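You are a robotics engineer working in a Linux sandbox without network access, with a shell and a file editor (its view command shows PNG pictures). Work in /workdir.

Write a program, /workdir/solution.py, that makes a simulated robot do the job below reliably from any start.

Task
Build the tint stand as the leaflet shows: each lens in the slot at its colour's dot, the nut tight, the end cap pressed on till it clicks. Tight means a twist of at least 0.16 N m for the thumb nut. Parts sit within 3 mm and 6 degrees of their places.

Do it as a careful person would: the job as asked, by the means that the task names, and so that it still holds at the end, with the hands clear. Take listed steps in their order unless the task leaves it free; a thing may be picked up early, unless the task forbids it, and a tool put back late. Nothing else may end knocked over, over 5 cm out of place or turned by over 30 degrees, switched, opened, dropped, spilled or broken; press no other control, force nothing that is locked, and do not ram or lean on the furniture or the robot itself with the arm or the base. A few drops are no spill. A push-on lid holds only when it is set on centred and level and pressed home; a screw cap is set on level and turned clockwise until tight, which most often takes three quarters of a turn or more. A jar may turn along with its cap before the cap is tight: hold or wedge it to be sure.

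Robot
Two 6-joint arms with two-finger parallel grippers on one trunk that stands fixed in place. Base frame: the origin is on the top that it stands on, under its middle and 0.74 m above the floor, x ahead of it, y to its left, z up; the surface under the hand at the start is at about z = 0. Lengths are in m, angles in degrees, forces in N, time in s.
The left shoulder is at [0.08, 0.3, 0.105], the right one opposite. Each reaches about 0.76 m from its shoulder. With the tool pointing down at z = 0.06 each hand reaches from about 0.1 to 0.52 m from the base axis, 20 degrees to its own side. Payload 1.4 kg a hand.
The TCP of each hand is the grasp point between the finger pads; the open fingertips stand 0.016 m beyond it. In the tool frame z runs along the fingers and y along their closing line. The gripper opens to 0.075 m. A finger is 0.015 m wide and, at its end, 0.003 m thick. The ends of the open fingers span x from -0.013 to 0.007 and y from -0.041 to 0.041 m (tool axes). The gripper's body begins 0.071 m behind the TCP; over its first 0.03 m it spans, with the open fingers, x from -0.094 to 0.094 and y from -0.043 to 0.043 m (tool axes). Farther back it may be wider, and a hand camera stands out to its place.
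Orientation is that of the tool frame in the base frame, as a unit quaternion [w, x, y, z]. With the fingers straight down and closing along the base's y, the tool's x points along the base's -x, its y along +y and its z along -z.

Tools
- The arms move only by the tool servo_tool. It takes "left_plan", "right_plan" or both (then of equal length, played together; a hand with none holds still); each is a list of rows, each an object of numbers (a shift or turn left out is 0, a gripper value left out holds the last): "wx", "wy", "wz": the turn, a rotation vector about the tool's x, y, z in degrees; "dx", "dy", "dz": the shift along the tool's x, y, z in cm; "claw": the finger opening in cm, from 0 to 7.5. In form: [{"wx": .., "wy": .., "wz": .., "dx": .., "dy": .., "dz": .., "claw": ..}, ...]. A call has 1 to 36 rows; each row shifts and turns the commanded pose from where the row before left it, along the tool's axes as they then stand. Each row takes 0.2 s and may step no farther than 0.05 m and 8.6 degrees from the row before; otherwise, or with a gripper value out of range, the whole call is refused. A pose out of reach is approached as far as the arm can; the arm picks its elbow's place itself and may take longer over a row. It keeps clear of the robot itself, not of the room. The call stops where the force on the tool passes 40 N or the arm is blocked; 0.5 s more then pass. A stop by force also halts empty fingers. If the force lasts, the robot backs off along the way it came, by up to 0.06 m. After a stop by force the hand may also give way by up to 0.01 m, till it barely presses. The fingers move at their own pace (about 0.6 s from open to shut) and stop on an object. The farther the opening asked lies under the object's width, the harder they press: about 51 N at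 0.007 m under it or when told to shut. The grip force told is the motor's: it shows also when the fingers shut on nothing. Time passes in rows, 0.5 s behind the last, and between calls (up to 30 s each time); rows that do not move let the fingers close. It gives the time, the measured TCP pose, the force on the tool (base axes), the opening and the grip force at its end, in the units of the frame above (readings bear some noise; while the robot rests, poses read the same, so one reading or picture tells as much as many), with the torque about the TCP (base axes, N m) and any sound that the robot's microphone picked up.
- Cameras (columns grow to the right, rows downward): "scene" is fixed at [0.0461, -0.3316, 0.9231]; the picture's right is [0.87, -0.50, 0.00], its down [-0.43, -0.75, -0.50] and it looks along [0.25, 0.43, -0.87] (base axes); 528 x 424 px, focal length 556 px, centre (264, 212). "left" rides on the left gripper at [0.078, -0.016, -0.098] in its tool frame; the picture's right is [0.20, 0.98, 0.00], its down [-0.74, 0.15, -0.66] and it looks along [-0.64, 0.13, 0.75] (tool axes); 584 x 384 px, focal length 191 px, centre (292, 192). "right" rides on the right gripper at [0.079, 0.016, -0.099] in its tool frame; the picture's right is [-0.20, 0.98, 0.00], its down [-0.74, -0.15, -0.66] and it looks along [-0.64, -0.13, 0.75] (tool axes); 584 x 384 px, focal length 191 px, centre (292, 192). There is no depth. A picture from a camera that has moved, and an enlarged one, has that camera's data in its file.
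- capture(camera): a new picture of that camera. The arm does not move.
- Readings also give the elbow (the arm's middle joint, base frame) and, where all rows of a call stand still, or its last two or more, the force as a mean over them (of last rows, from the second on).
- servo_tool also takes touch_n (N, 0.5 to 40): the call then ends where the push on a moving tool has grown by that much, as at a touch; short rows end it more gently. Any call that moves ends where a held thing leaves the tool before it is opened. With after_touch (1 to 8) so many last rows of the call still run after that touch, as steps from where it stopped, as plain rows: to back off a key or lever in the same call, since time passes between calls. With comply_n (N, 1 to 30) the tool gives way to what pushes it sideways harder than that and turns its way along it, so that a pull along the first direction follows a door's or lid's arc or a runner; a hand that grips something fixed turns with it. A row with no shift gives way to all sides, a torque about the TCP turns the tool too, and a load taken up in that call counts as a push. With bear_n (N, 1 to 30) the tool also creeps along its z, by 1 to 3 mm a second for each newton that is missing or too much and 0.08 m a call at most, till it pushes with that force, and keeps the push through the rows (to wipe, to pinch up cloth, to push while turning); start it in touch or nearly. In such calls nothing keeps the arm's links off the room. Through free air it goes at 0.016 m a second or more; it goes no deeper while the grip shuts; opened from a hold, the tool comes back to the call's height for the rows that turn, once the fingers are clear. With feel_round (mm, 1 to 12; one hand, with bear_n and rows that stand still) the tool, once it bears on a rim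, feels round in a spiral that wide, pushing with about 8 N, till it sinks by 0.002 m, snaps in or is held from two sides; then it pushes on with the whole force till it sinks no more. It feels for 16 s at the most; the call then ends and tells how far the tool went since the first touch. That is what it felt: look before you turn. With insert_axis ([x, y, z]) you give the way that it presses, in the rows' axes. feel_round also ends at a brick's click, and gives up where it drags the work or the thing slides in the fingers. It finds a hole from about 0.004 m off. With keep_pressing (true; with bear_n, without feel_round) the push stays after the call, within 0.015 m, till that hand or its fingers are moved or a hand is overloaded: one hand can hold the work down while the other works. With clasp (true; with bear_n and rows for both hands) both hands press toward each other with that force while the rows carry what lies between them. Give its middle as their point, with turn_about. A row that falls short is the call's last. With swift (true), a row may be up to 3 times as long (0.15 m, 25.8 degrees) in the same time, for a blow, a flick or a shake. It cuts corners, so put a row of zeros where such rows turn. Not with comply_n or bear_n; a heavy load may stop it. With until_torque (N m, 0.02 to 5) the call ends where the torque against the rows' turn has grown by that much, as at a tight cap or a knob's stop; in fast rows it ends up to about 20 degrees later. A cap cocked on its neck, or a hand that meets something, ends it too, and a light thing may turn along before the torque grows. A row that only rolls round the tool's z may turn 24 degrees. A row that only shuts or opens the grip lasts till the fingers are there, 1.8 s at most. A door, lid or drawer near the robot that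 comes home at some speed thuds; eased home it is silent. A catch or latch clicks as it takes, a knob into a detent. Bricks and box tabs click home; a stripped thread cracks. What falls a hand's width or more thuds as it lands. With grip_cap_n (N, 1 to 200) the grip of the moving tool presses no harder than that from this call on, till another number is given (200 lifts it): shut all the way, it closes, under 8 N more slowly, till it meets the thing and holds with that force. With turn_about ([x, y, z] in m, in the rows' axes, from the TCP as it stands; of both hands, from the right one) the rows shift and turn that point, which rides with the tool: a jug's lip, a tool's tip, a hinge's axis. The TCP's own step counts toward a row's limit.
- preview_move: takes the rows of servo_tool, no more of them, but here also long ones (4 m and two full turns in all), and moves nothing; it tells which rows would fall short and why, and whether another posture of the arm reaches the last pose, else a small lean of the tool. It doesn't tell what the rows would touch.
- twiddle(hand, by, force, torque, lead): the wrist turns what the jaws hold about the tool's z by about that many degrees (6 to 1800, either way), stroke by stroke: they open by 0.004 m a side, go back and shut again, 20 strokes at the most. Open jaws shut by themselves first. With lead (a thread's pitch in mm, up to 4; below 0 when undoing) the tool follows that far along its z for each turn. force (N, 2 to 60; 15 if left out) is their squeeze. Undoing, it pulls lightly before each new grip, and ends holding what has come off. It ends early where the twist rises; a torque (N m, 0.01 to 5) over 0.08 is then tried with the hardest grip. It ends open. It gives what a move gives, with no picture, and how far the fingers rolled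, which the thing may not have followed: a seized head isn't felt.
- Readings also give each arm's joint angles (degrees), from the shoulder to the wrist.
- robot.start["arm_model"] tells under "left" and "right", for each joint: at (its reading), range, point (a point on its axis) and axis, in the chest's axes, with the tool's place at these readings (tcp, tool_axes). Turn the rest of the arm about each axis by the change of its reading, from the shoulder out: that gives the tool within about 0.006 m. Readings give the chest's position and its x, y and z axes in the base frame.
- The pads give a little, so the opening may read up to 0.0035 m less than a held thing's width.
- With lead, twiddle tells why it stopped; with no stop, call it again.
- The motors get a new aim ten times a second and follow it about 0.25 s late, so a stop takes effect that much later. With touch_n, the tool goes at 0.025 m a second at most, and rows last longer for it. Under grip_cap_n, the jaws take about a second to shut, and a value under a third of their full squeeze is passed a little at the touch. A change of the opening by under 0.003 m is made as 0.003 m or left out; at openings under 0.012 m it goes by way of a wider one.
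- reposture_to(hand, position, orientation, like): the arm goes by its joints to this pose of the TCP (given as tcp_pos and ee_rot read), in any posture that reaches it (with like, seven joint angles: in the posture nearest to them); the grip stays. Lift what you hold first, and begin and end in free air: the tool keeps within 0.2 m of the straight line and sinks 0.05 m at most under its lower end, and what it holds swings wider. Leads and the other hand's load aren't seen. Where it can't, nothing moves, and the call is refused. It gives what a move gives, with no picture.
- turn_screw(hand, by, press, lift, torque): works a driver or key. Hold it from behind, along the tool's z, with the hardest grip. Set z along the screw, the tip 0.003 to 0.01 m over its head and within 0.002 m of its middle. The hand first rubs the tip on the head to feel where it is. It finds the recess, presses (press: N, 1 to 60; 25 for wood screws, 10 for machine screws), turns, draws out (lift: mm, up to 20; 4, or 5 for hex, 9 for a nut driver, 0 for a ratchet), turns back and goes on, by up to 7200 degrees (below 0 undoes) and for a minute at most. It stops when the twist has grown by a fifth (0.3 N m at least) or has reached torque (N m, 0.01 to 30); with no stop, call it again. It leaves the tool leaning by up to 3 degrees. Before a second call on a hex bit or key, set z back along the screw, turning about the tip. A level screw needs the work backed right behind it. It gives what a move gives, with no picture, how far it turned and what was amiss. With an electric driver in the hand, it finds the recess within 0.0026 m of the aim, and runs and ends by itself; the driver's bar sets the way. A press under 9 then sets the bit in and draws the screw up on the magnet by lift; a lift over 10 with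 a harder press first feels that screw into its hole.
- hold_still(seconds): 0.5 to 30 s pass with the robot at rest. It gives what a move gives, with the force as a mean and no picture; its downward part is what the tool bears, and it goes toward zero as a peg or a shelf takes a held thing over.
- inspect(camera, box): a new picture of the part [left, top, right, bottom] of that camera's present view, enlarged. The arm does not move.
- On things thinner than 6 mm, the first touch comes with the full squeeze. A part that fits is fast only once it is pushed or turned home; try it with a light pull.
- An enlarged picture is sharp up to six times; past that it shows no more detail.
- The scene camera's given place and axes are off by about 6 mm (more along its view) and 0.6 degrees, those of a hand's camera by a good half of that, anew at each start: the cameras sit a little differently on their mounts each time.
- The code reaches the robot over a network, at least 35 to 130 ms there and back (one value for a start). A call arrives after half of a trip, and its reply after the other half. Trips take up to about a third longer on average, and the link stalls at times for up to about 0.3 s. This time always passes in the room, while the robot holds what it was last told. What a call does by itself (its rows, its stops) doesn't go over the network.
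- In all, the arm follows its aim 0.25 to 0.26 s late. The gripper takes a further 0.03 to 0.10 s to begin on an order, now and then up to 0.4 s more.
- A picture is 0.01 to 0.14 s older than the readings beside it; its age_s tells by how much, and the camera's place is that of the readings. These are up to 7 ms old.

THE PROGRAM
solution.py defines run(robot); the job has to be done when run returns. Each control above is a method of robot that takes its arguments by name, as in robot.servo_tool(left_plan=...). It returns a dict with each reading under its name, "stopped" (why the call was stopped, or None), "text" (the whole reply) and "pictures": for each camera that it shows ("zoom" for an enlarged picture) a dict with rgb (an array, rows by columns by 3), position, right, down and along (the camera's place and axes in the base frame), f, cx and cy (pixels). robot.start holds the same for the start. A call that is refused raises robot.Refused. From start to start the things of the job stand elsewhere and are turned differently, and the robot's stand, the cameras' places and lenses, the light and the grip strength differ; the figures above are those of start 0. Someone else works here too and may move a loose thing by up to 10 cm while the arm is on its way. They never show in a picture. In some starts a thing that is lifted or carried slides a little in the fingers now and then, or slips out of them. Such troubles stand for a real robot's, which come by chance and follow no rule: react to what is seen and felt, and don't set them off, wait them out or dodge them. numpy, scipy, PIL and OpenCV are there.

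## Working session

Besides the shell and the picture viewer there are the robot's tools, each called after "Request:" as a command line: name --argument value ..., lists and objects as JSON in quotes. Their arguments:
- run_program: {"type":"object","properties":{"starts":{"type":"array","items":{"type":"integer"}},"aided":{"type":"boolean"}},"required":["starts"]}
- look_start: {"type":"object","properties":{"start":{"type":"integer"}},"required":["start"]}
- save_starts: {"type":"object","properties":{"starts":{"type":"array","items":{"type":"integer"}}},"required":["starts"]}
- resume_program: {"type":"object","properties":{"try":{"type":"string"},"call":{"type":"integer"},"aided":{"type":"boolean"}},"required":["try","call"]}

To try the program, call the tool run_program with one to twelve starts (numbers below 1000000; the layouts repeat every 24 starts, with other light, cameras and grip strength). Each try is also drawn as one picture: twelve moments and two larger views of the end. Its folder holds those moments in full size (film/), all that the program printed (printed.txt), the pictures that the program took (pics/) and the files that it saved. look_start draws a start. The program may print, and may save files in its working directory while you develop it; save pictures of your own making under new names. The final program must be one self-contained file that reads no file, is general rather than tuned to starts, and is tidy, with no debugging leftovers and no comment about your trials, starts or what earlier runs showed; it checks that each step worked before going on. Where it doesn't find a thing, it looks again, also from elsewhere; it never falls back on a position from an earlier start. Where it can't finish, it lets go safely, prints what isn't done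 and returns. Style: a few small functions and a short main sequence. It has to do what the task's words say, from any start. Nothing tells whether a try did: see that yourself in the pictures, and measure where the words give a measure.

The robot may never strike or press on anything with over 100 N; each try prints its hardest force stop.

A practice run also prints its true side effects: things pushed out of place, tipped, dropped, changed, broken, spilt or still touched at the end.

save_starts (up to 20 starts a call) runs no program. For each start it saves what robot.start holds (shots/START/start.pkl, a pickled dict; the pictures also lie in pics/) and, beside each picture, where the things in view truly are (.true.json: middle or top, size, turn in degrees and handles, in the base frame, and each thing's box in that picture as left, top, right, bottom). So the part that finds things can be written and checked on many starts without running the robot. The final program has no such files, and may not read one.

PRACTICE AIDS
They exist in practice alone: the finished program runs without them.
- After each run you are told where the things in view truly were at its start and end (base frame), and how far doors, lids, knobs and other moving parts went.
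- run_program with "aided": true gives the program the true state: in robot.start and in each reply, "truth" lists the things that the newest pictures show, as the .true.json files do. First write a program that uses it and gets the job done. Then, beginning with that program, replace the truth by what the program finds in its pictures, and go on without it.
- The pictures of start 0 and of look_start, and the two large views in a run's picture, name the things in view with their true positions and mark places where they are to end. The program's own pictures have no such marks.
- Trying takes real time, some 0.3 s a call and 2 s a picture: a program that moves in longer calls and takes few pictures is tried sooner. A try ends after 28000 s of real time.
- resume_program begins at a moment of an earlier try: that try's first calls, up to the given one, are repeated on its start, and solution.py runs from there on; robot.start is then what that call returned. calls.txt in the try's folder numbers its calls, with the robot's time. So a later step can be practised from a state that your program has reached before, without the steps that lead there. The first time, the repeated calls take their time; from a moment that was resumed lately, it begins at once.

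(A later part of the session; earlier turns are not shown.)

```bash
cd /workdir && cat src/h_build.py
```

```text
# ---------------------------------------------------------------- parts that go on the spindle

STUD = np.array([[0, 0, SHOULDER - 0.015], [0, 0, STUD_TOP]])
LOWEST_TIP = 0.124
ON_STUD, PITCH = {"nut": 0.178, "cap": 0.189}, 1.25 * MM
FIRM_TWIST, LEAST_TWIST = 0.34, 0.28  # as read, which is with up to 0.12 N m of the wrist's friction


def facing(scene, arm):
    """The azimuth, in the stand's frame, at which an arm points straight at the stand."""
    x, y, _ = -origin(inv(scene.stand.pose()) @ arm_base(arm.side))
    return np.arctan2(y, x) / DEG


def flat_votes(picture, stand, yaws):
    """How well the upright edges of the shaft show for each direction of its flat."""
    shape, nudges, votes = SHAPES["keyed stand"], shift(np.linspace(-1.2, 1.2, 13) * MM), []
    for pose in inv(picture.arm.camera()) @ stand.pose() @ turn("z", yaws):
        eye = origin(inv(pose))[None]
        edges = shape.edges(eye)
        edges = edges[(edges[:, 2] > 0.14) & (abs(edges[:, 5]) > 0.9)]
        edges = edges[~shape.solids[1].hides(edges[:, :3], eye, -0.15 * MM)]
        votes.append((picture.support(moved(nudges @ pose, edges), 1.2) - 0.4).sum(1).max())
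    return np.array(votes)


def find_flat(scene):
    """Looks at the shaft from six sides to tell which way its flat faces."""
    stand, yaws, votes = scene.stand, np.arange(0, 360, 4), 0
    for arm in scene.arms:
        arm.grip(0.075)
        for aside in -35, 0, 35:
            travel(scene, arm, arm.reading(stand.pose() @ grasps(stand.shape, facing(scene, arm) + aside) @ shift(z=-0.075)))
            confirm(scene, arm, stand)
            votes = votes + flat_votes(scene.zoom(arm, apply(stand.pose(), STUD), 0.005), stand, yaws)
        park(scene, arm)
    note("flat lead", votes.max() - votes[abs((yaws - yaws[votes.argmax()] + 180) % 360 - 180) > 15].max())
    scene.belief.put(stand, None, lambda x: stand.pose(x) @ turn("z", yaws[votes.argmax()]), spread(0.5, 0, 0, 2))
    stand.shape = SHAPES["keyed stand"]


def clear_station(scene):
    """A spot for the stand that both arms reach well; parts that are in the way are moved off."""
    spots, parts = grid((0.225, -0.03), (0.251, 0.031), 0.005), scene.all(*DOTS, *SMALL_TONES)
    gaps = [free_gap(scene, spots, [(part.solids()[:1], 0.078 if part.kind in ("collar", "large tier") else 0.115)]) for part in parts]
    gaps = [np.minimum(gap, free_gap(scene, STATION[None] / 2, [(part.solids()[:1], 0.03)])) for part, gap in zip(parts, gaps)]
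    fixed = free_gap(scene, spots, [(thing.solids()[:1], 0.13) for thing in scene.all("rack", "leaflet")])
    best = ((np.array(gaps) < 0).sum(0) - 100 * np.minimum(fixed, 0) + 40 * norm(spots - STATION, axis=1)).argmin()
    note("station", spots[best], fixed[best], [str(p) for p, gap in zip(parts, gaps) if gap[best] < 0])
    for part, gap in zip(parts, gaps):
        if gap[best] < 0:
            carry_to(scene, part, vacant_place(scene, part))
    return spots[best]


def set_up_stand(scene, stand):
    """Puts the stand between the arms, squarely turned, so that they reach every slot."""
    station = clear_station(scene)
    for _ in range(4):
        keyed = stand.shape is SHAPES["keyed stand"]
        if keyed or norm(origin(stand.pose())[:2] - station) > 0.03:
            carry_to(scene, stand, shift(*station), np.arange(-180, 180, 90) if keyed else AZIMUTHS)
        find_flat(scene)
        note("stand at", origin(stand.pose()), bearing(stand.pose()))
        if norm(origin(stand.pose())[:2] - station) < 0.008 and abs((bearing(stand.pose()) + 45) % 90 - 45) < 5:
            return
    raise Trouble("the stand does not stay squarely")


def spindle(scene):
    """The stand and the parts threaded on it."""
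    return [scene.stand, *scene.children(scene.stand)]


def stack(scene):
    return [thing for thing in scene.found() if thing.root() is scene.stand]


def height_of(scene, part):
    return origin(inv(scene.stand.pose()) @ part.pose())[2]


def seat_of(scene, part):
    """The height at which a part rests on those threaded before it."""
    return PLATE + sum(round(other.shape.height, 3) for other in scene.children(scene.stand) if other is not part)


def fetch_part(scene, part, places, yaws):
    """Picks a part with an arm that can take it to these places, after moving it to where one can."""
    for relays_left in 2, 1, 0:
        try:
            arm, grasp, _ = plan(scene, part, places, yaws, LEANS[:1] if upright(part) else SIDEWAYS, spindle(scene))
            break
        except Trouble:
            if not relays_left:
                raise
            carry_to(scene, part, vacant_place(scene, part))
    pick(scene, arm, part, grasp)


def bring_over_stud(scene, part, lowest):
    """Takes a part to above the stud; gives the arm and the part's turn in the stand's frame."""
    places = [scene.stand.pose() @ shift(z=z) for z in (STUD_TOP + 0.012, lowest)]
    yaws = np.zeros(1) if part.kind in DOTS else AZIMUTHS
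    if part.parent not in scene.arms:
        fetch_part(scene, part, places, yaws)
    arm, turns = part.parent, turn("z", yaws)
    scores = rate_tools(scene, arm, part, [arm.tool_for(place @ turns) for place in places], spindle(scene))
    turned = turns[best_of(scores, f"bring the {part} over the stud")]
    travel(scene, arm, arm.reading(arm.tool_for(places[0] @ turned)))
    return arm, turned


def line_up(scene, arm, base, place, marks):
    """Brings the held part to a place in the frame of a base, looking with both cameras at it and at marks of the base."""
    part = arm.held
    scene.belief.loosen(part.slot, IN_HAND / 2)
    for _ in range(4):
        around = np.r_[apply(base.pose(), marks), apply(part.pose(), part.shape.corners)]
        seen = [look(scene, eye, base, part, around=around) for eye in (arm, scene.other(arm))]
        if not all(any(results) for results in zip(*seen)):
            check_hold(scene, arm)
            confirm(scene, scene.other(arm), base)
        off = norm(origin(base.pose() @ place) - origin(part.pose()))
        note("line up", (untwist(inv(base.pose() @ place) @ part.pose()) * np.repeat([1000, 1 / DEG], 3)).round(1))
        arm.reach(arm.tool_for(base.pose() @ place), 0.008, 0.8 * MM)
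        if off < 0.004:
            return


def goes_down(scene, arm, place, depth):
    """Lowers the held part from a place in the stand's frame; goes back up if that is blocked."""
    start = scene.stand.pose() @ place
    short = arm.push(arm.tool_for(start), arm.tool_for(shift(z=-depth) @ start), stride=0.004)
    note("down", origin(place), short * 1000, arm.reply[arm.name + "_wrist_force"])
    if short[2] < -1.6 * MM:
        arm.push(arm.tool_for(start))
    return short[2] >= -1.6 * MM


def leave_on_spindle(scene, arm, part, place, doubt):
    """Lets go of a part and checks that it has come to this place in the stand's frame."""
    scene.belief.put(part, scene.stand, place, doubt)
    scene.belief.loosen(scene.stand.slot, NUDGED / 2)
    let_go(arm, part)
    seen = look_twice(scene, part)
    park(scene, arm)
    if not any(seen + look_twice(scene, part)):
        part.lose()
        raise Trouble(f"the {part} is not seen on its seat")


def thread(scene, part):
    """Slides a part onto the spindle, as far as the hand can go with it, and lets it run down to its seat."""
    stand, seat = scene.stand, seat_of(scene, part)
    if part.parent is stand:
        return
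    lens_tops = [height_of(scene, lens) + lens.shape.height + 0.009 for lens in scene.all("lens") if lens.root() is stand]
    lowest = max(max([LOWEST_TIP, *lens_tops]) - part.shape.grip, seat + 0.002)
    arm, turned = bring_over_stud(scene, part, lowest)
    aside = 1.3 * MM if part.kind in DOTS else 0
    for attempt in range(7):
        place = shift(*[aside, 0] + scene.random.normal(0, 0.3 * MM * attempt, 2), STUD_TOP + 0.005) @ turned
        line_up(scene, arm, stand, place, STUD)
        if goes_down(scene, arm, place, 0.014):
            break
    else:
        raise Trouble(f"the {part} does not go over the stud")
    arm.reach(arm.tool_for(stand.pose() @ shift(aside, 0, SHOULDER + 0.005) @ turned), 0.006, 0.002)
    for attempt in range(14):
        dither = twist(scene.random.normal(0, attempt % 5 * spread(0.25, 0, 0, 1.2)))
        if attempt in (5, 10):
            line_up(scene, arm, stand, shift(z=SHOULDER + 0.005) @ turned, STUD)
        if goes_down(scene, arm, shift(z=SHOULDER + 0.004) @ dither @ turned, 0.012):
            break
    else:
        raise Trouble(f"the {part} does not go over the shaft")
    arm.push(arm.tool_for(stand.pose() @ shift(z=lowest) @ turned), stride=0.006)
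    note("slid", height_of(scene, part) - lowest, arm.reply[arm.name + "_wrist_force"])
    leave_on_spindle(scene, arm, part, shift(z=seat) @ turned, spread(0.3, 0.3, 0.3, 3))


# ---------------------------------------------------------------- nut and cap

def press_onto_stud(scene, part, force):
    """Feels a close-fitting part onto the stud; gives the arm and whether it clicked."""
    stand, height = scene.stand, ON_STUD[part.kind]
    arm, turned = bring_over_stud(scene, part, height)
    hover = shift(z=STUD_TOP + 0.004) @ turned
    for _ in range(5):
        line_up(scene, arm, stand, hover, STUD)
        arm.push(arm.tool_for(stand.pose() @ shift(z=-0.003) @ hover), stride=0.004)
        heard = arm.feel_down(force, 4)
        scene.belief.loosen(arm.wobble, 2 * WOBBLE)
        look_twice(scene, stand, part, around=apply(stand.pose(), STUD))
        off = origin(inv(stand.pose()) @ part.pose()) - [0, 0, height]
        note("FELT", off * 1000, heard, arm.reply["stopped"])
        if norm(off[:2]) < 0.005 and off[2] < 0.004:
            return arm, heard
        arm.push(arm.tool_for(shift(z=STUD_TOP + 0.004 - height - off[2]) @ part.pose()))
    raise Trouble(f"the {part} does not go onto the stud")


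def grip_nut(scene, arm, nut, step):
    """Swings the open fingers back round the nut and grips it; gives the rows of a clockwise stroke."""
    azimuths = facing(scene, arm) + np.arange(54, -55, -step)
    sinking = height_of(scene, nut) + PITCH * (azimuths - azimuths[0]) / 360
    tools = scene.stand.pose() @ shift(z=sinking) @ grasps(nut.shape, azimuths)
    behind = -bearing(arm.pose() @ inv(tools[0]))
    back = azimuths[0] - behind * (1 - eased(abs(behind) / 7)[:, 0])
    arm.play(arm.reading(scene.stand.pose() @ shift(z=sinking[0]) @ grasps(nut.shape, back)))
    arm.rebase()
    arm.grip(0)
    if abs(arm.width - nut.shape.width + MM) > 0.003:
        raise Trouble("missed the nut")
    return arm.reading(tools[1:])


def stroke(scene, arm, nut, carefully):
    """Turns the nut by one stroke; tells whether it resisted or, when done carefully, whether it is tight."""
    rows, start, twists = grip_nut(scene, arm, nut, 3 if carefully else 6), arm.pose(), [0]
    if carefully:
        for row in rows:
            arm.play(row[None])
            twists.append(arm.reply[arm.name + "_ft_torque"][2])
            if min(twists[-2:]) > FIRM_TWIST:
                break
        firm = np.minimum(twists[1:], twists[:-1]).max() > LEAST_TWIST
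    else:
        firm = arm.play(rows, rest=1, until_torque=0.15)
    turned = -bearing(arm.pose() @ inv(start))
    note("stroke", firm, turned, arm.width, arm.reply[arm.name + "_ft_torque"], arm.reply[arm.name + "_wrist_force"], twists)
    arm.grip(0.04)
    scene.belief.put(nut, scene.stand, shift(z=height_of(scene, nut) - PITCH * turned / 360), spread(0.2, 0.7, 0.5, 0))
    scene.belief.loosen(scene.stand.slot, spread(0.4, 0, 0, 0.5))
    return firm


def reach_round(scene, part):
    """Brings the open fingers of the nearer hand round a part that sits on the stud."""
    arm = scene.nearest_arm(origin(part.pose()))
    tool = lambda: scene.stand.pose() @ shift(z=height_of(scene, part)) @ grasps(part.shape, facing(scene, arm))
    arm.grip(0.04)
    travel(scene, arm, arm.reading(tool() @ part.shape.back))
    look_twice(scene, scene.stand, part, around=apply(scene.stand.pose(), STUD))
    arm.reach(tool())
    return arm


def screw_on(scene, nut):
    """Starts the nut on its thread and turns it down until it is tight on the drum."""
    if nut.parent is not scene.stand:
        arm, _ = press_onto_stud(scene, nut, 6)
        leave_on_spindle(scene, arm, nut, shift(z=ON_STUD["nut"]), spread(0.3, 2, 1, 0))
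    arm = reach_round(scene, nut)
    for count in range(45):
        tight = stroke(scene, arm, nut, False) and stroke(scene, arm, nut, True)
        if tight or count % 3 == 0:
            look(scene, arm, nut)
            note("H", height_of(scene, nut))
        if tight:
            break
    let_go(arm, nut, 0.04)
    park(scene, arm)
    if not tight or height_of(scene, nut) > seat_of(scene, nut) + 0.0025:
        raise Trouble("the nut does not come down tight")


def press_on(scene, cap):
    """Presses the cap onto the stud until it clicks."""
    if cap.parent is scene.stand:
        arm, heard = reach_round(scene, cap), False
        arm.grip(0)
    else:
        arm, heard = press_onto_stud(scene, cap, 28)
    heard = arm.feel_down(30, 1) or heard or arm.feel_down(30, 2)
    leave_on_spindle(scene, arm, cap, shift(z=ON_STUD["cap"]), spread(0.3, 1.5, 1, 0))
    note("cap at", height_of(scene, cap), heard)
    if not heard:
        raise Trouble("the cap did not click")
```

```bash
cd /workdir && cat src/i_fallen.py src/j_lens.py src/k_main.py
```

```text
# ---------------------------------------------------------------- a lens that has fallen

WHITE = 0.37
OUTLINE = moved(turn("x", 90), trace(level(np.r_[np.roll(circle(0.021), -40, 0)[:41], oblong(-0.009, 0.009, -LENS_MIDDLE, -0.019)[[3, 0, 1, 2]]], 0)))


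def likeness(picture, lens, table):
    """How much each pixel's colour is like that of a lens, from 0 to 1, given the table's colour."""
    tints, wanted = picture.tones - table - WHITE, np.array(TINTS[lens.colour])
    light, hue = tints.mean(2, keepdims=True), wanted - wanted.mean()
    strength = np.clip((tints - light) @ hue / (hue @ hue), 0.6, 1.8)[..., None]
    hue_miss = norm(tints - light - strength * hue, axis=2) / (0.12 + 0.2 * norm(hue))
    return np.exp(-hue_miss ** 2 - ((light[..., 0] - wanted.mean()) / (0.3 + 0.7 * norm(hue))) ** 2).astype(np.float32)


def surfaces(scene):
    """Points over the table, the racks and the tiers, as high as a lying and as a standing lens."""
    points = level(grid(*WORK_AREA, 0.005), 0.005)
    for thing in scene.all("rack") + scene.all(*DOTS):
        over = thing.shape.solids[0].heights(level(apply(inv(thing.pose()), points)[:, :2], 0.005)).max(1) < 0
        points[over, 2] = origin(thing.pose())[2] + PLATE + 0.005
    return np.r_[points, points + [0, 0, 0.022]]


def colour_votes(scene, picture, lens, points):
    """How much of the lens's colour a picture shows at each point, where no known thing accounts for it."""
    arm = picture.arm
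    arm.table = np.median(sample(picture.tones, open_table(scene, picture)[1]), axis=0)
    like = likeness(picture, lens, arm.table)
    patches = (cv2.GaussianBlur(like, (0, 0), 1.2) - 1.8 * cv2.GaussianBlur(like, (0, 0), 18))[..., None]
    votes = sample(patches, picture.pixels(apply(inv(arm.camera()), points)))[:, 0]
    votes[votes < 0.2] = 0
    votes[votes > 0] *= scene.in_sight(picture, points[votes > 0], scene.belief.mean)
    return votes


def colour_spots(scene, lens):
    """The few spots, likeliest first, where pictures from high up show the colour of a lens."""
    points, votes = surfaces(scene), 0
    for arm in scene.arms:
        arm.grip(0.013)
        for lookout in LOOKOUTS[:3] + LOOKOUTS[4:]:
            travel(scene, arm, posture(arm, *lookout + scene.random.normal(0, 2 * scene.troubles, 3)))
            votes = votes + colour_votes(scene, arm.picture(), lens, points)
        park(scene, arm)
    best = np.argsort(-votes)[:1500]
    points, votes = points[best], votes[best]
    distances = norm(points[:, None] - points, axis=2)
    density = np.exp(-(distances / 0.02) ** 2) @ votes * np.exp(-norm(points - lens.lost_at, axis=1) / 0.25)
    for _ in range(3):
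        note("spot", points[density.argmax()], density.max())
        yield points[density.argmax()]
        density[distances[density.argmax()] < 0.06] = 0


def outline_contrast(view, centres, reach):
    """How well the outline of a lens at these poses of its centre parts its colour from the rest of a view."""
    picture, camera, like = view
    pixels, normals = picture.project(moved(inv(camera) @ centres, OUTLINE))
    reach = reach * picture.f / norm(origin(centres[0]) - origin(camera))
    like = cv2.GaussianBlur(like, (0, 0), reach / 2)[..., None]
    return abs(((sample(like, pixels + reach * normals) - sample(like, pixels - reach * normals))[..., 0] * picture.inside(pixels)).mean(1))


def search_lens(scene, views, spot):
    """The pose of a lens near a spot that suits some views best."""
    best = shift(*spot + [0, 0, 0.008])[None]
    others = np.array([origin(thing.pose() @ CENTRE) for thing in scene.all("lens") if thing.known()])
    for scale in np.geomspace(1, 0.03, 14):
        draws = np.repeat(best, 4000 // len(best), 0) @ twist(scene.random.normal(0, scale * spread(14, 14, 60, 60), (4000, 6)))
        draws[::3] = draws[::3] @ turn("y", scene.random.uniform(0, 360, len(draws[::3])))
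        draws = np.r_[best, draws]
        score = sum(outline_contrast(view, draws, (2 + 6 * scale) * MM) for view in views)
        score -= norm(origin(draws)[:, None] - others, axis=2).min(1) < 0.012
        best = draws[np.argsort(100 * np.maximum(-apply(draws, OUTLINE[:, :3])[..., 2].min(1), 0) * (1 - scale) - score)[:40]]
    note("searched", score.max() / len(views), origin(best[0]))
    return best[0] @ inv(CENTRE)


def slot_places(tier, colour):
    """The poses, in a tier's frame, of a lens in the slots of this colour, either way round."""
    slots = spokes(tier.kind)[np.array(DOTS[tier.kind]) == colour] @ shift(SLOT_RADIUS[tier.kind], 0, PLATE - SLOT_DEPTH)
    return [slot @ turn("z", way) for slot in slots for way in (90, -90)]


def settle_lens(scene, picture, lens, pose):
    """Takes a lens to stand in a slot, if there is one at this pose and it fits there, or else to lie at the pose."""
    slots = list(product(scene.all("rack"), RACK_PLACES))
    slots += [(tier, place) for tier in scene.all(*DOTS) for colour in DOTS[tier.kind] for place in slot_places(tier, colour)]
    holder, place = min(slots, key=lambda slot: norm(origin(slot[0].pose() @ slot[1] @ CENTRE - pose @ CENTRE)))
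    if norm(origin(holder.pose() @ place @ CENTRE - pose @ CENTRE)) < 0.008:
        scene.belief.put(lens, holder, place, IN_HAND)
        if scene.observe(picture, lens, 0.75):
            return
    scene.belief.put(lens, None, pose, spread(1.5, 1.5, 3, 3))
    if not scene.observe(picture, lens, 0.55):
        lens.place = None


def examine(scene, lens, spot):
    """Looks closely at a spot from several sides; tells whether the lens lies there."""
    arm, views = scene.nearest_arm(spot), []
    arm.grip(0.075)
    x, y, _ = spot - origin(arm_base(arm.side))
    for aside in -70, 70, 0:
        azimuths = np.arctan2(y, x) / DEG + aside + np.arange(-45, 46, 15)
        tools = np.vstack([shift(*spot) @ grasps(SHAPES["lens"], azimuths, lean) @ shift(z=-0.05) for lean in (0, 15, 30, 45)])
        scores = rate(scene, arm, [tools], [], 0.075) - np.tile(abs(azimuths - azimuths[3]), 4) / 60
        if scores.max() > -np.inf:
            travel(scene, arm, arm.reading(tools[scores.argmax()]))
            picture = scene.zoom(arm, spot[None], 0.06)
            views.append((picture, arm.camera(), likeness(picture, lens, arm.table)))
    if views:
        settle_lens(scene, picture, lens, search_lens(scene, views, spot))
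    park(scene, arm)
    return lens.known()


def find_lens(scene, lens):
    if not any(examine(scene, lens, spot) for spot in colour_spots(scene, lens)):
        raise Trouble(f"cannot find the {lens}")


MEETING = np.array([0.33, 0, 0.26])


def odd_grasps():
    """Grasps of a lens from all sides, across its rim and across its faces, and how well they lead on to the usual ones."""
    rim, faces = SHAPES["lens by its rim"], SHAPES["lens"]
    across = [turn("x", side) @ grasps(rim, 90, lean) for side in (90, -90) for lean in (-20, 0, 20, 35)]
    edgewise = inv(CENTRE) @ shift(z=0.003) @ grasps(faces, np.array([0, 180]), 14)
    for shape, angles, poses in (rim, np.r_[-45:46:15, 135:226:15], across), (faces, AZIMUTHS[::2], edgewise):
        poses = (CENTRE @ turn("y", angles)[:, None] @ poses).reshape(-1, 4, 4)
        yield shape, poses, 3 * poses[:, 2, 2] - 2 * abs(poses[:, 2, 1]) if shape is rim else np.full(len(poses), -1)


def pick_anyhow(scene, lens):
    """Picks a lens by whichever grasp is free."""
    grazed, choices = [thing for thing in scene.all("rack", "lens", "leaflet", *DOTS) if thing.known() and thing is not lens], []
    for arm, (lens.shape, poses, worths) in product(scene.arms, odd_grasps()):
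        scores = rate_tools(scene, arm, lens, [lens.pose() @ poses], grazed=grazed) + worths / 2
        choices.append((scores.max(), arm, lens.shape, poses[scores.argmax()]))
    _, arm, lens.shape, grasp = choices[best_of([choice[0] for choice in choices], f"pick up the {lens}")[0]]
    note("anyhow", [round(c[0], 1) for c in choices], untwist(grasp))
    pick(scene, arm, lens, grasp)


def meeting_postures(scene, giver, taker, lens, poses):
    """For each grasp of the taker: the readings of both arms where they meet with most ease, and how much that is."""
    places = twist(np.c_[scene.random.normal(MEETING, 0.03, (6000, 3)), Rotation.random(6000, scene.random).as_rotvec()])
    giving = giver.exact_reading(giver.tool_for(places))
    fit = np.flatnonzero(giver.leeway(giving).min(1) > 15)
    fit = fit[clearance(giver, giving[fit], giver.width, obstacles(scene, giver) + [(TABLE, HERE, 0)]) > 0.025]
    taking = taker.exact_reading(places[fit, None, None] @ poses[:, None] @ [HERE, lens.shape.back])
    ease = np.minimum(taker.leeway(taking).min((2, 3)), giver.leeway(giving[fit]).min(1)[:, None])
    best = ease.argmax(0)
    return zip(giving[fit[best]], taking[best, np.arange(len(poses))], ease.max(0))


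def hand_over(scene, lens, wanted, merits):
    """Passes a held lens to the other hand: by one of the wanted grasps, or else by one that may lead there."""
    giver, taker, choices = lens.parent, scene.other(lens.parent), []
    still = solids_of(thing for thing in scene.found() if thing is not lens) + [(TABLE, HERE, 0)]
    offers = [(SHAPES["lens"], wanted, merits + 20), *odd_grasps()]
    for lens.shape, poses, worths in offers:
        for grasp, worth, (giving, taking, ease) in zip(poses, worths, meeting_postures(scene, giver, taker, lens, poses)):
            if worth > -np.inf and ease > 6:
                room = still + [(*pair, 0) for pair in giver.solids(giving, giver.width)]
                gap = min(*clearance(taker, taking, opening(lens), room), *clearance(taker, taking[:1], lens.shape.width, room))
                choices.append((worth + np.log(gap * min(ease, 20)) if gap > 1.5 * MM else -np.inf, lens.shape, grasp, giving))
        if any(choice[0] > 0 for choice in choices):
            break
    _, lens.shape, grasp, giving = choices[best_of([choice[0] for choice in choices] + [-np.inf], f"pass on the {lens}")[0]]
    note("handing", giver.name, lens.shape.width, untwist(grasp), giving, max(c[0] for c in choices))
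    travel(scene, giver, giving)
    check_hold(scene, giver)
    pick(scene, taker, lens, grasp)


# ---------------------------------------------------------------- lenses

LENS_GRASPS = grasps(SHAPES["lens"], 0, np.array([28, 14, 35, 42, 0, 54, -14]))
SWAYS, RELEASE = [0, -5, 5], 0.0135
DIPS = [(9.5, 7.5), (-9.5, 7.5), (9.5, 3), (-9.5, 3), (9.5, -2), (-9.5, -2)]


def leaning(slot, dip, share, along, across, height):
    """A lens over its slot (in mm), leaning by a share of a dip: to one end of its tab and outward."""
    (pitch, roll), inward = dip, np.sign(inv(slot)[..., 1, 3])
    corner = shift(0.009 * np.sign(pitch))
    lean = corner @ turn("y", share * pitch) @ turn("x", share * inward * roll) @ inv(corner)
    return slot @ shift(np.sign(pitch) * along * MM, -np.sign(roll) * inward * across * MM, height * MM) @ lean


def free_slots(scene, lens, tier):
    taken = [origin(other.place) for other in scene.children(tier) if other is not lens]
    return np.array([slot for slot in slot_places(tier, lens.colour) if all(norm(origin(slot) - spot) > 0.01 for spot in taken)])


def rate_slots(scene, arm, lens, tier, slots, grasp):
    """How well the arm can seat a lens, held by this grasp, with each dip at each pose."""
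    dipped = np.vstack([tier.pose() @ leaning(slots, dip, 1, 0, 0, 10) @ grasp for dip in DIPS])
    seated = np.tile(tier.pose() @ slots @ grasp, (len(DIPS), 1, 1))
    others = [thing for thing in stack(scene) if thing not in (tier, lens)]
    return rate_tools(scene, arm, lens, [dipped, seated], [tier], others).reshape(len(DIPS), -1) + np.array(DIPS)[:, 1:] / 5


def rate_leans(scene, arm, lens, tier, slots):
    """How well the arm can seat a lens that it holds by each of the usual grasps."""
    return np.array([rate_slots(scene, arm, lens, tier, slots, grasp).max() - 0.2 * k for k, grasp in enumerate(LENS_GRASPS)])


def fetch_lens(scene, lens, tier, slots):
    """Picks a lens, if possible with the arm, from the side and at the lean that suit one of its slots too.

    A lens has play in its rack, so a hand at the end of its reach may sway it a little."""
    sways = np.array([turn("x", sway) @ turn("z", way) for sway in SWAYS for way in (0, 180)])
    scores = np.array([[rate_tools(scene, arm, lens, [lens.seat() @ sways @ grasp], [lens.parent]) + merit - np.abs(SWAYS).repeat(2) / 4
                        for grasp, merit in zip(LENS_GRASPS, rate_leans(scene, arm, lens, tier, slots))] for arm in scene.arms])
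    if scores.max() == -np.inf:
        return pick_anyhow(scene, lens)
    a, k, s = best_of(scores, f"move the {lens}")
    note("lens choice", a, k, SWAYS[s // 2], scores.max().round(1))
    pick(scene, scene.arms[a], lens, LENS_GRASPS[k], sways[s])


def choose_slot(scene, lens, tier, slots):
    """Gives the slot and the dips that suit the held lens, after passing it between the hands if need be."""
    for _ in range(4):
        arm, grasp, lens.shape = lens.parent, inv(lens.pose()) @ lens.parent.pose(), SHAPES["lens"]
        scores = rate_slots(scene, arm, lens, tier, slots, grasp)
        if abs(grasp[1, 1]) > 0.9 and grasp[2, 2] < -0.5 and scores.max() > -np.inf:
            k = scores.max(0).argmax()
            return slots[k], [DIPS[d] for d in np.argsort(-scores[:, k])[:2] if scores[d, k] > -np.inf]
        merits = rate_leans(scene, scene.other(arm), lens, tier, slots)
        hand_over(scene, lens, np.r_[LENS_GRASPS, turn("z", 180) @ LENS_GRASPS], np.r_[merits, merits])
    raise Trouble(f"no pose to seat the {lens}")


def slips_in(scene, arm, tier, slot, dip, doubt):
    """Dips a corner of the tab into the slot, feels for its wall and its end, rights the lens and pushes it home.

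    Lifts it again if it stayed out."""
    lens, aim = arm.held, slot @ shift(*scene.random.normal(0, doubt, 2))
    scene.belief.loosen(tier.slot, spread(0.2, 0.1, 0.2, 1.5))
    line_up(scene, arm, tier, leaning(aim, dip, 1, -2.5, -1.2, 15), apply(slot, lens.shape.corners))
    steps = [(1, -2.5, -1.2, 8.3), (1, -2.5, 1.4, 8.3), (1, -1.5, 0, 8), (1, 2.5, 0, 8), (0.6, 2, 0, 4.5), (0, 0, 0, 0)]
    arm.push(*[arm.tool_for(tier.pose() @ leaning(aim, dip, *step)) for step in steps], stride=0.002)
    scene.belief.loosen(tier.slot, spread(0.2, 0.3, 0.5, 1.5))
    scene.belief.loosen(arm.wobble, 2 * WOBBLE)
    look_twice(scene, tier, lens, around=apply(lens.pose(), lens.shape.corners))
    inside = origin(inv(tier.pose() @ slot) @ lens.pose())[2] < 2.5 * MM
    note("PECK", dip, untwist(inv(tier.pose() @ slot) @ lens.pose()) * np.repeat([1000, 1 / DEG], 3), arm.reply[arm.name + "_wrist_force"])
    if not inside:
        arm.push(arm.tool_for(tier.pose() @ slot @ shift(z=0.018)))
    scene.belief.loosen(arm.wobble, 2 * WOBBLE)
    return inside


def square_tier(scene, arm, tier):
    """Turns a tier, by the held lens in its slot, back to the middle of its play on the shaft."""
    for _ in range(3):
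        stand = scene.stand.pose()
        back = turn("z", -bearing(inv(stand) @ tier.pose()))
        note("square", bearing(back))
        if abs(bearing(back)) < 1.4:
            return
        arm.step(before=stand @ back @ inv(stand))
        scene.belief.put(tier, scene.stand, lambda x: back @ tier.place @ twist(x[..., tier.slot]), SPUN)
        look_twice(scene, tier, around=apply(arm.held.pose(), arm.held.shape.corners))


def seat_lens(scene, lens):
    """Takes a lens to the slot at its colour's dot."""
    tier = next(tier for tier in scene.all(*DOTS) if lens.colour in DOTS[tier.kind])
    slots, lens.shape = free_slots(scene, lens, tier), SHAPES["lens"]
    if lens.parent not in scene.arms:
        fetch_lens(scene, lens, tier, slots)
    slot, dips = choose_slot(scene, lens, tier, slots)
    arm = lens.parent
    note("lens choice dips", dips)
    travel(scene, arm, arm.reading(arm.tool_for(tier.pose() @ leaning(slot, dips[0], 1, -2.5, 0, 26))))
    if not any(slips_in(scene, arm, tier, slot, dips[n % len(dips)], min(0.15 * n, 0.7) * MM) for n in range(8)):
        raise Trouble(f"the {lens} does not go into its slot")
    square_tier(scene, arm, tier)
    scene.belief.put(lens, tier, slot, SEATED)
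    let_go(arm, lens, RELEASE)
    seen = look_twice(scene, tier, lens, around=apply(lens.pose(), lens.shape.corners))[1]
    park(scene, arm)
    if seen < SURE and look_twice(scene, lens)[0] < SURE:
        lens.lose()
        raise Trouble(f"the {lens} is not seen in its slot")
    off = untwist(inv(tier.pose() @ slot) @ lens.pose())
    note("SEATED", seen, off * np.repeat([1000, 1 / DEG], 3))
    if norm(off[:3]) > 2.5 * MM or norm(off[3:]) > 8 * DEG:
        raise Trouble(f"the {lens} does not sit right")


# ---------------------------------------------------------------- the job

LEAFLET = [(set_up_stand, "stand"), (thread, "collar"), (thread, "large tier"),
           *[(seat_lens, colour) for colour in ("blue", "teal", "green", "yellow", "pink", "purple", "orange", "red")],
           (thread, "spacer"), (thread, "small tier"),
           *[(seat_lens, colour) for colour in ("brown", "brown", "grey", "grey")],
           (thread, "spacer"), (thread, "drum"), (screw_on, "nut"), (press_on, "cap")]


def over_spindle(scene, point):
    return scene.stand.known() and norm((point - origin(scene.stand.pose()))[:2]) < 0.015


def withdraw(scene, arm):
    """Takes a hand clear of whatever it was working on."""
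    part = arm.held
    if not arm.empty():
        threaded = part is not scene.stand and over_spindle(scene, origin(part.pose()))
        arm.step(before=shift(z=max(STUD_TOP + 0.01 - height_of(scene, part), 0) if threaded else 0.015))
        return
    if part:
        part.lose()
        arm.held = None
    if origin(arm.pose())[2] < 0.22:
        arm.grip(min(arm.width + 0.01, 0.075))
        arm.step(after=shift(z=-0.04))


def check_stand(scene):
    """Looks where the stand is now, in ever wider circles, and whether a lost part has run down its spindle."""
    stand = scene.stand
    for doubt in 1, 8, 25:
        scene.belief.loosen(stand.slot, doubt * NUDGED)
        around = apply(stand.pose(), rod(0.08 + 0.003 * doubt, 0, STUD_TOP).corners)
        if any(look_twice(scene, *spindle(scene)[2::-1], around=around)):
            break
    for part in missing(scene):
        if part.kind != "lens" and over_spindle(scene, part.lost_at):
            scene.belief.put(part, stand, shift(z=ON_STUD.get(part.kind) or seat_of(scene, part)), spread(0.3, 2, 1, 3))
            if not look_twice(scene, part)[0]:
                part.lose()


def clear_hands(scene, keep=()):
    """Sets down what the hands hold, unless it is of a kind to keep, and parks the arms, as far as that works."""
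    for arm in scene.arms:
        with suppress(Trouble):
            withdraw(scene, arm)
            if arm.held and arm.held.kind not in keep:
                put_aside(scene, arm)
    for arm in scene.arms:
        with suppress(Trouble):
            park(scene, arm)


def recover(scene):
    """Frees the hands and finds again what has been lost."""
    clear_hands(scene, keep=["lens"])
    if any(arm.held and arm.empty() or arm.held is scene.stand for arm in scene.arms):
        raise Trouble("cannot free the hands")
    if scene.stand.shape is SHAPES["keyed stand"]:
        check_stand(scene)
    survey(scene)
    for lens in scene.all("lens"):
        if not lens.known():
            find_lens(scene, lens)


def get_ready(scene):
    wake(scene)
    survey(scene, thorough=True)
    name_lenses(scene)


def persist(scene, step, *parts):
    """Tries a step, and again after tidying up, a few times."""
    for scene.troubles in range(6):
        try:
            if scene.troubles:
                recover(scene)
            return step(scene, *parts)
        except Trouble as trouble:
            note("!! trouble", trouble)
            reason = trouble
    raise Trouble(reason)


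def run(robot):
    scene, done = Scene(robot), []
    try:
        persist(scene, get_ready)
        for step, name in LEAFLET:
            part = next(thing for thing in scene.things if name in (thing.kind, thing.colour) and thing not in done)
            persist(scene, step, part)
            done.append(part)
            note("DONE", part, scene, done)
        print("The tint stand is built.")
    except Trouble as trouble:
        clear_hands(scene)
        print(f"Stopped: {trouble}. Not done: {', '.join(name for _, name in LEAFLET[len(done):])}.")
```

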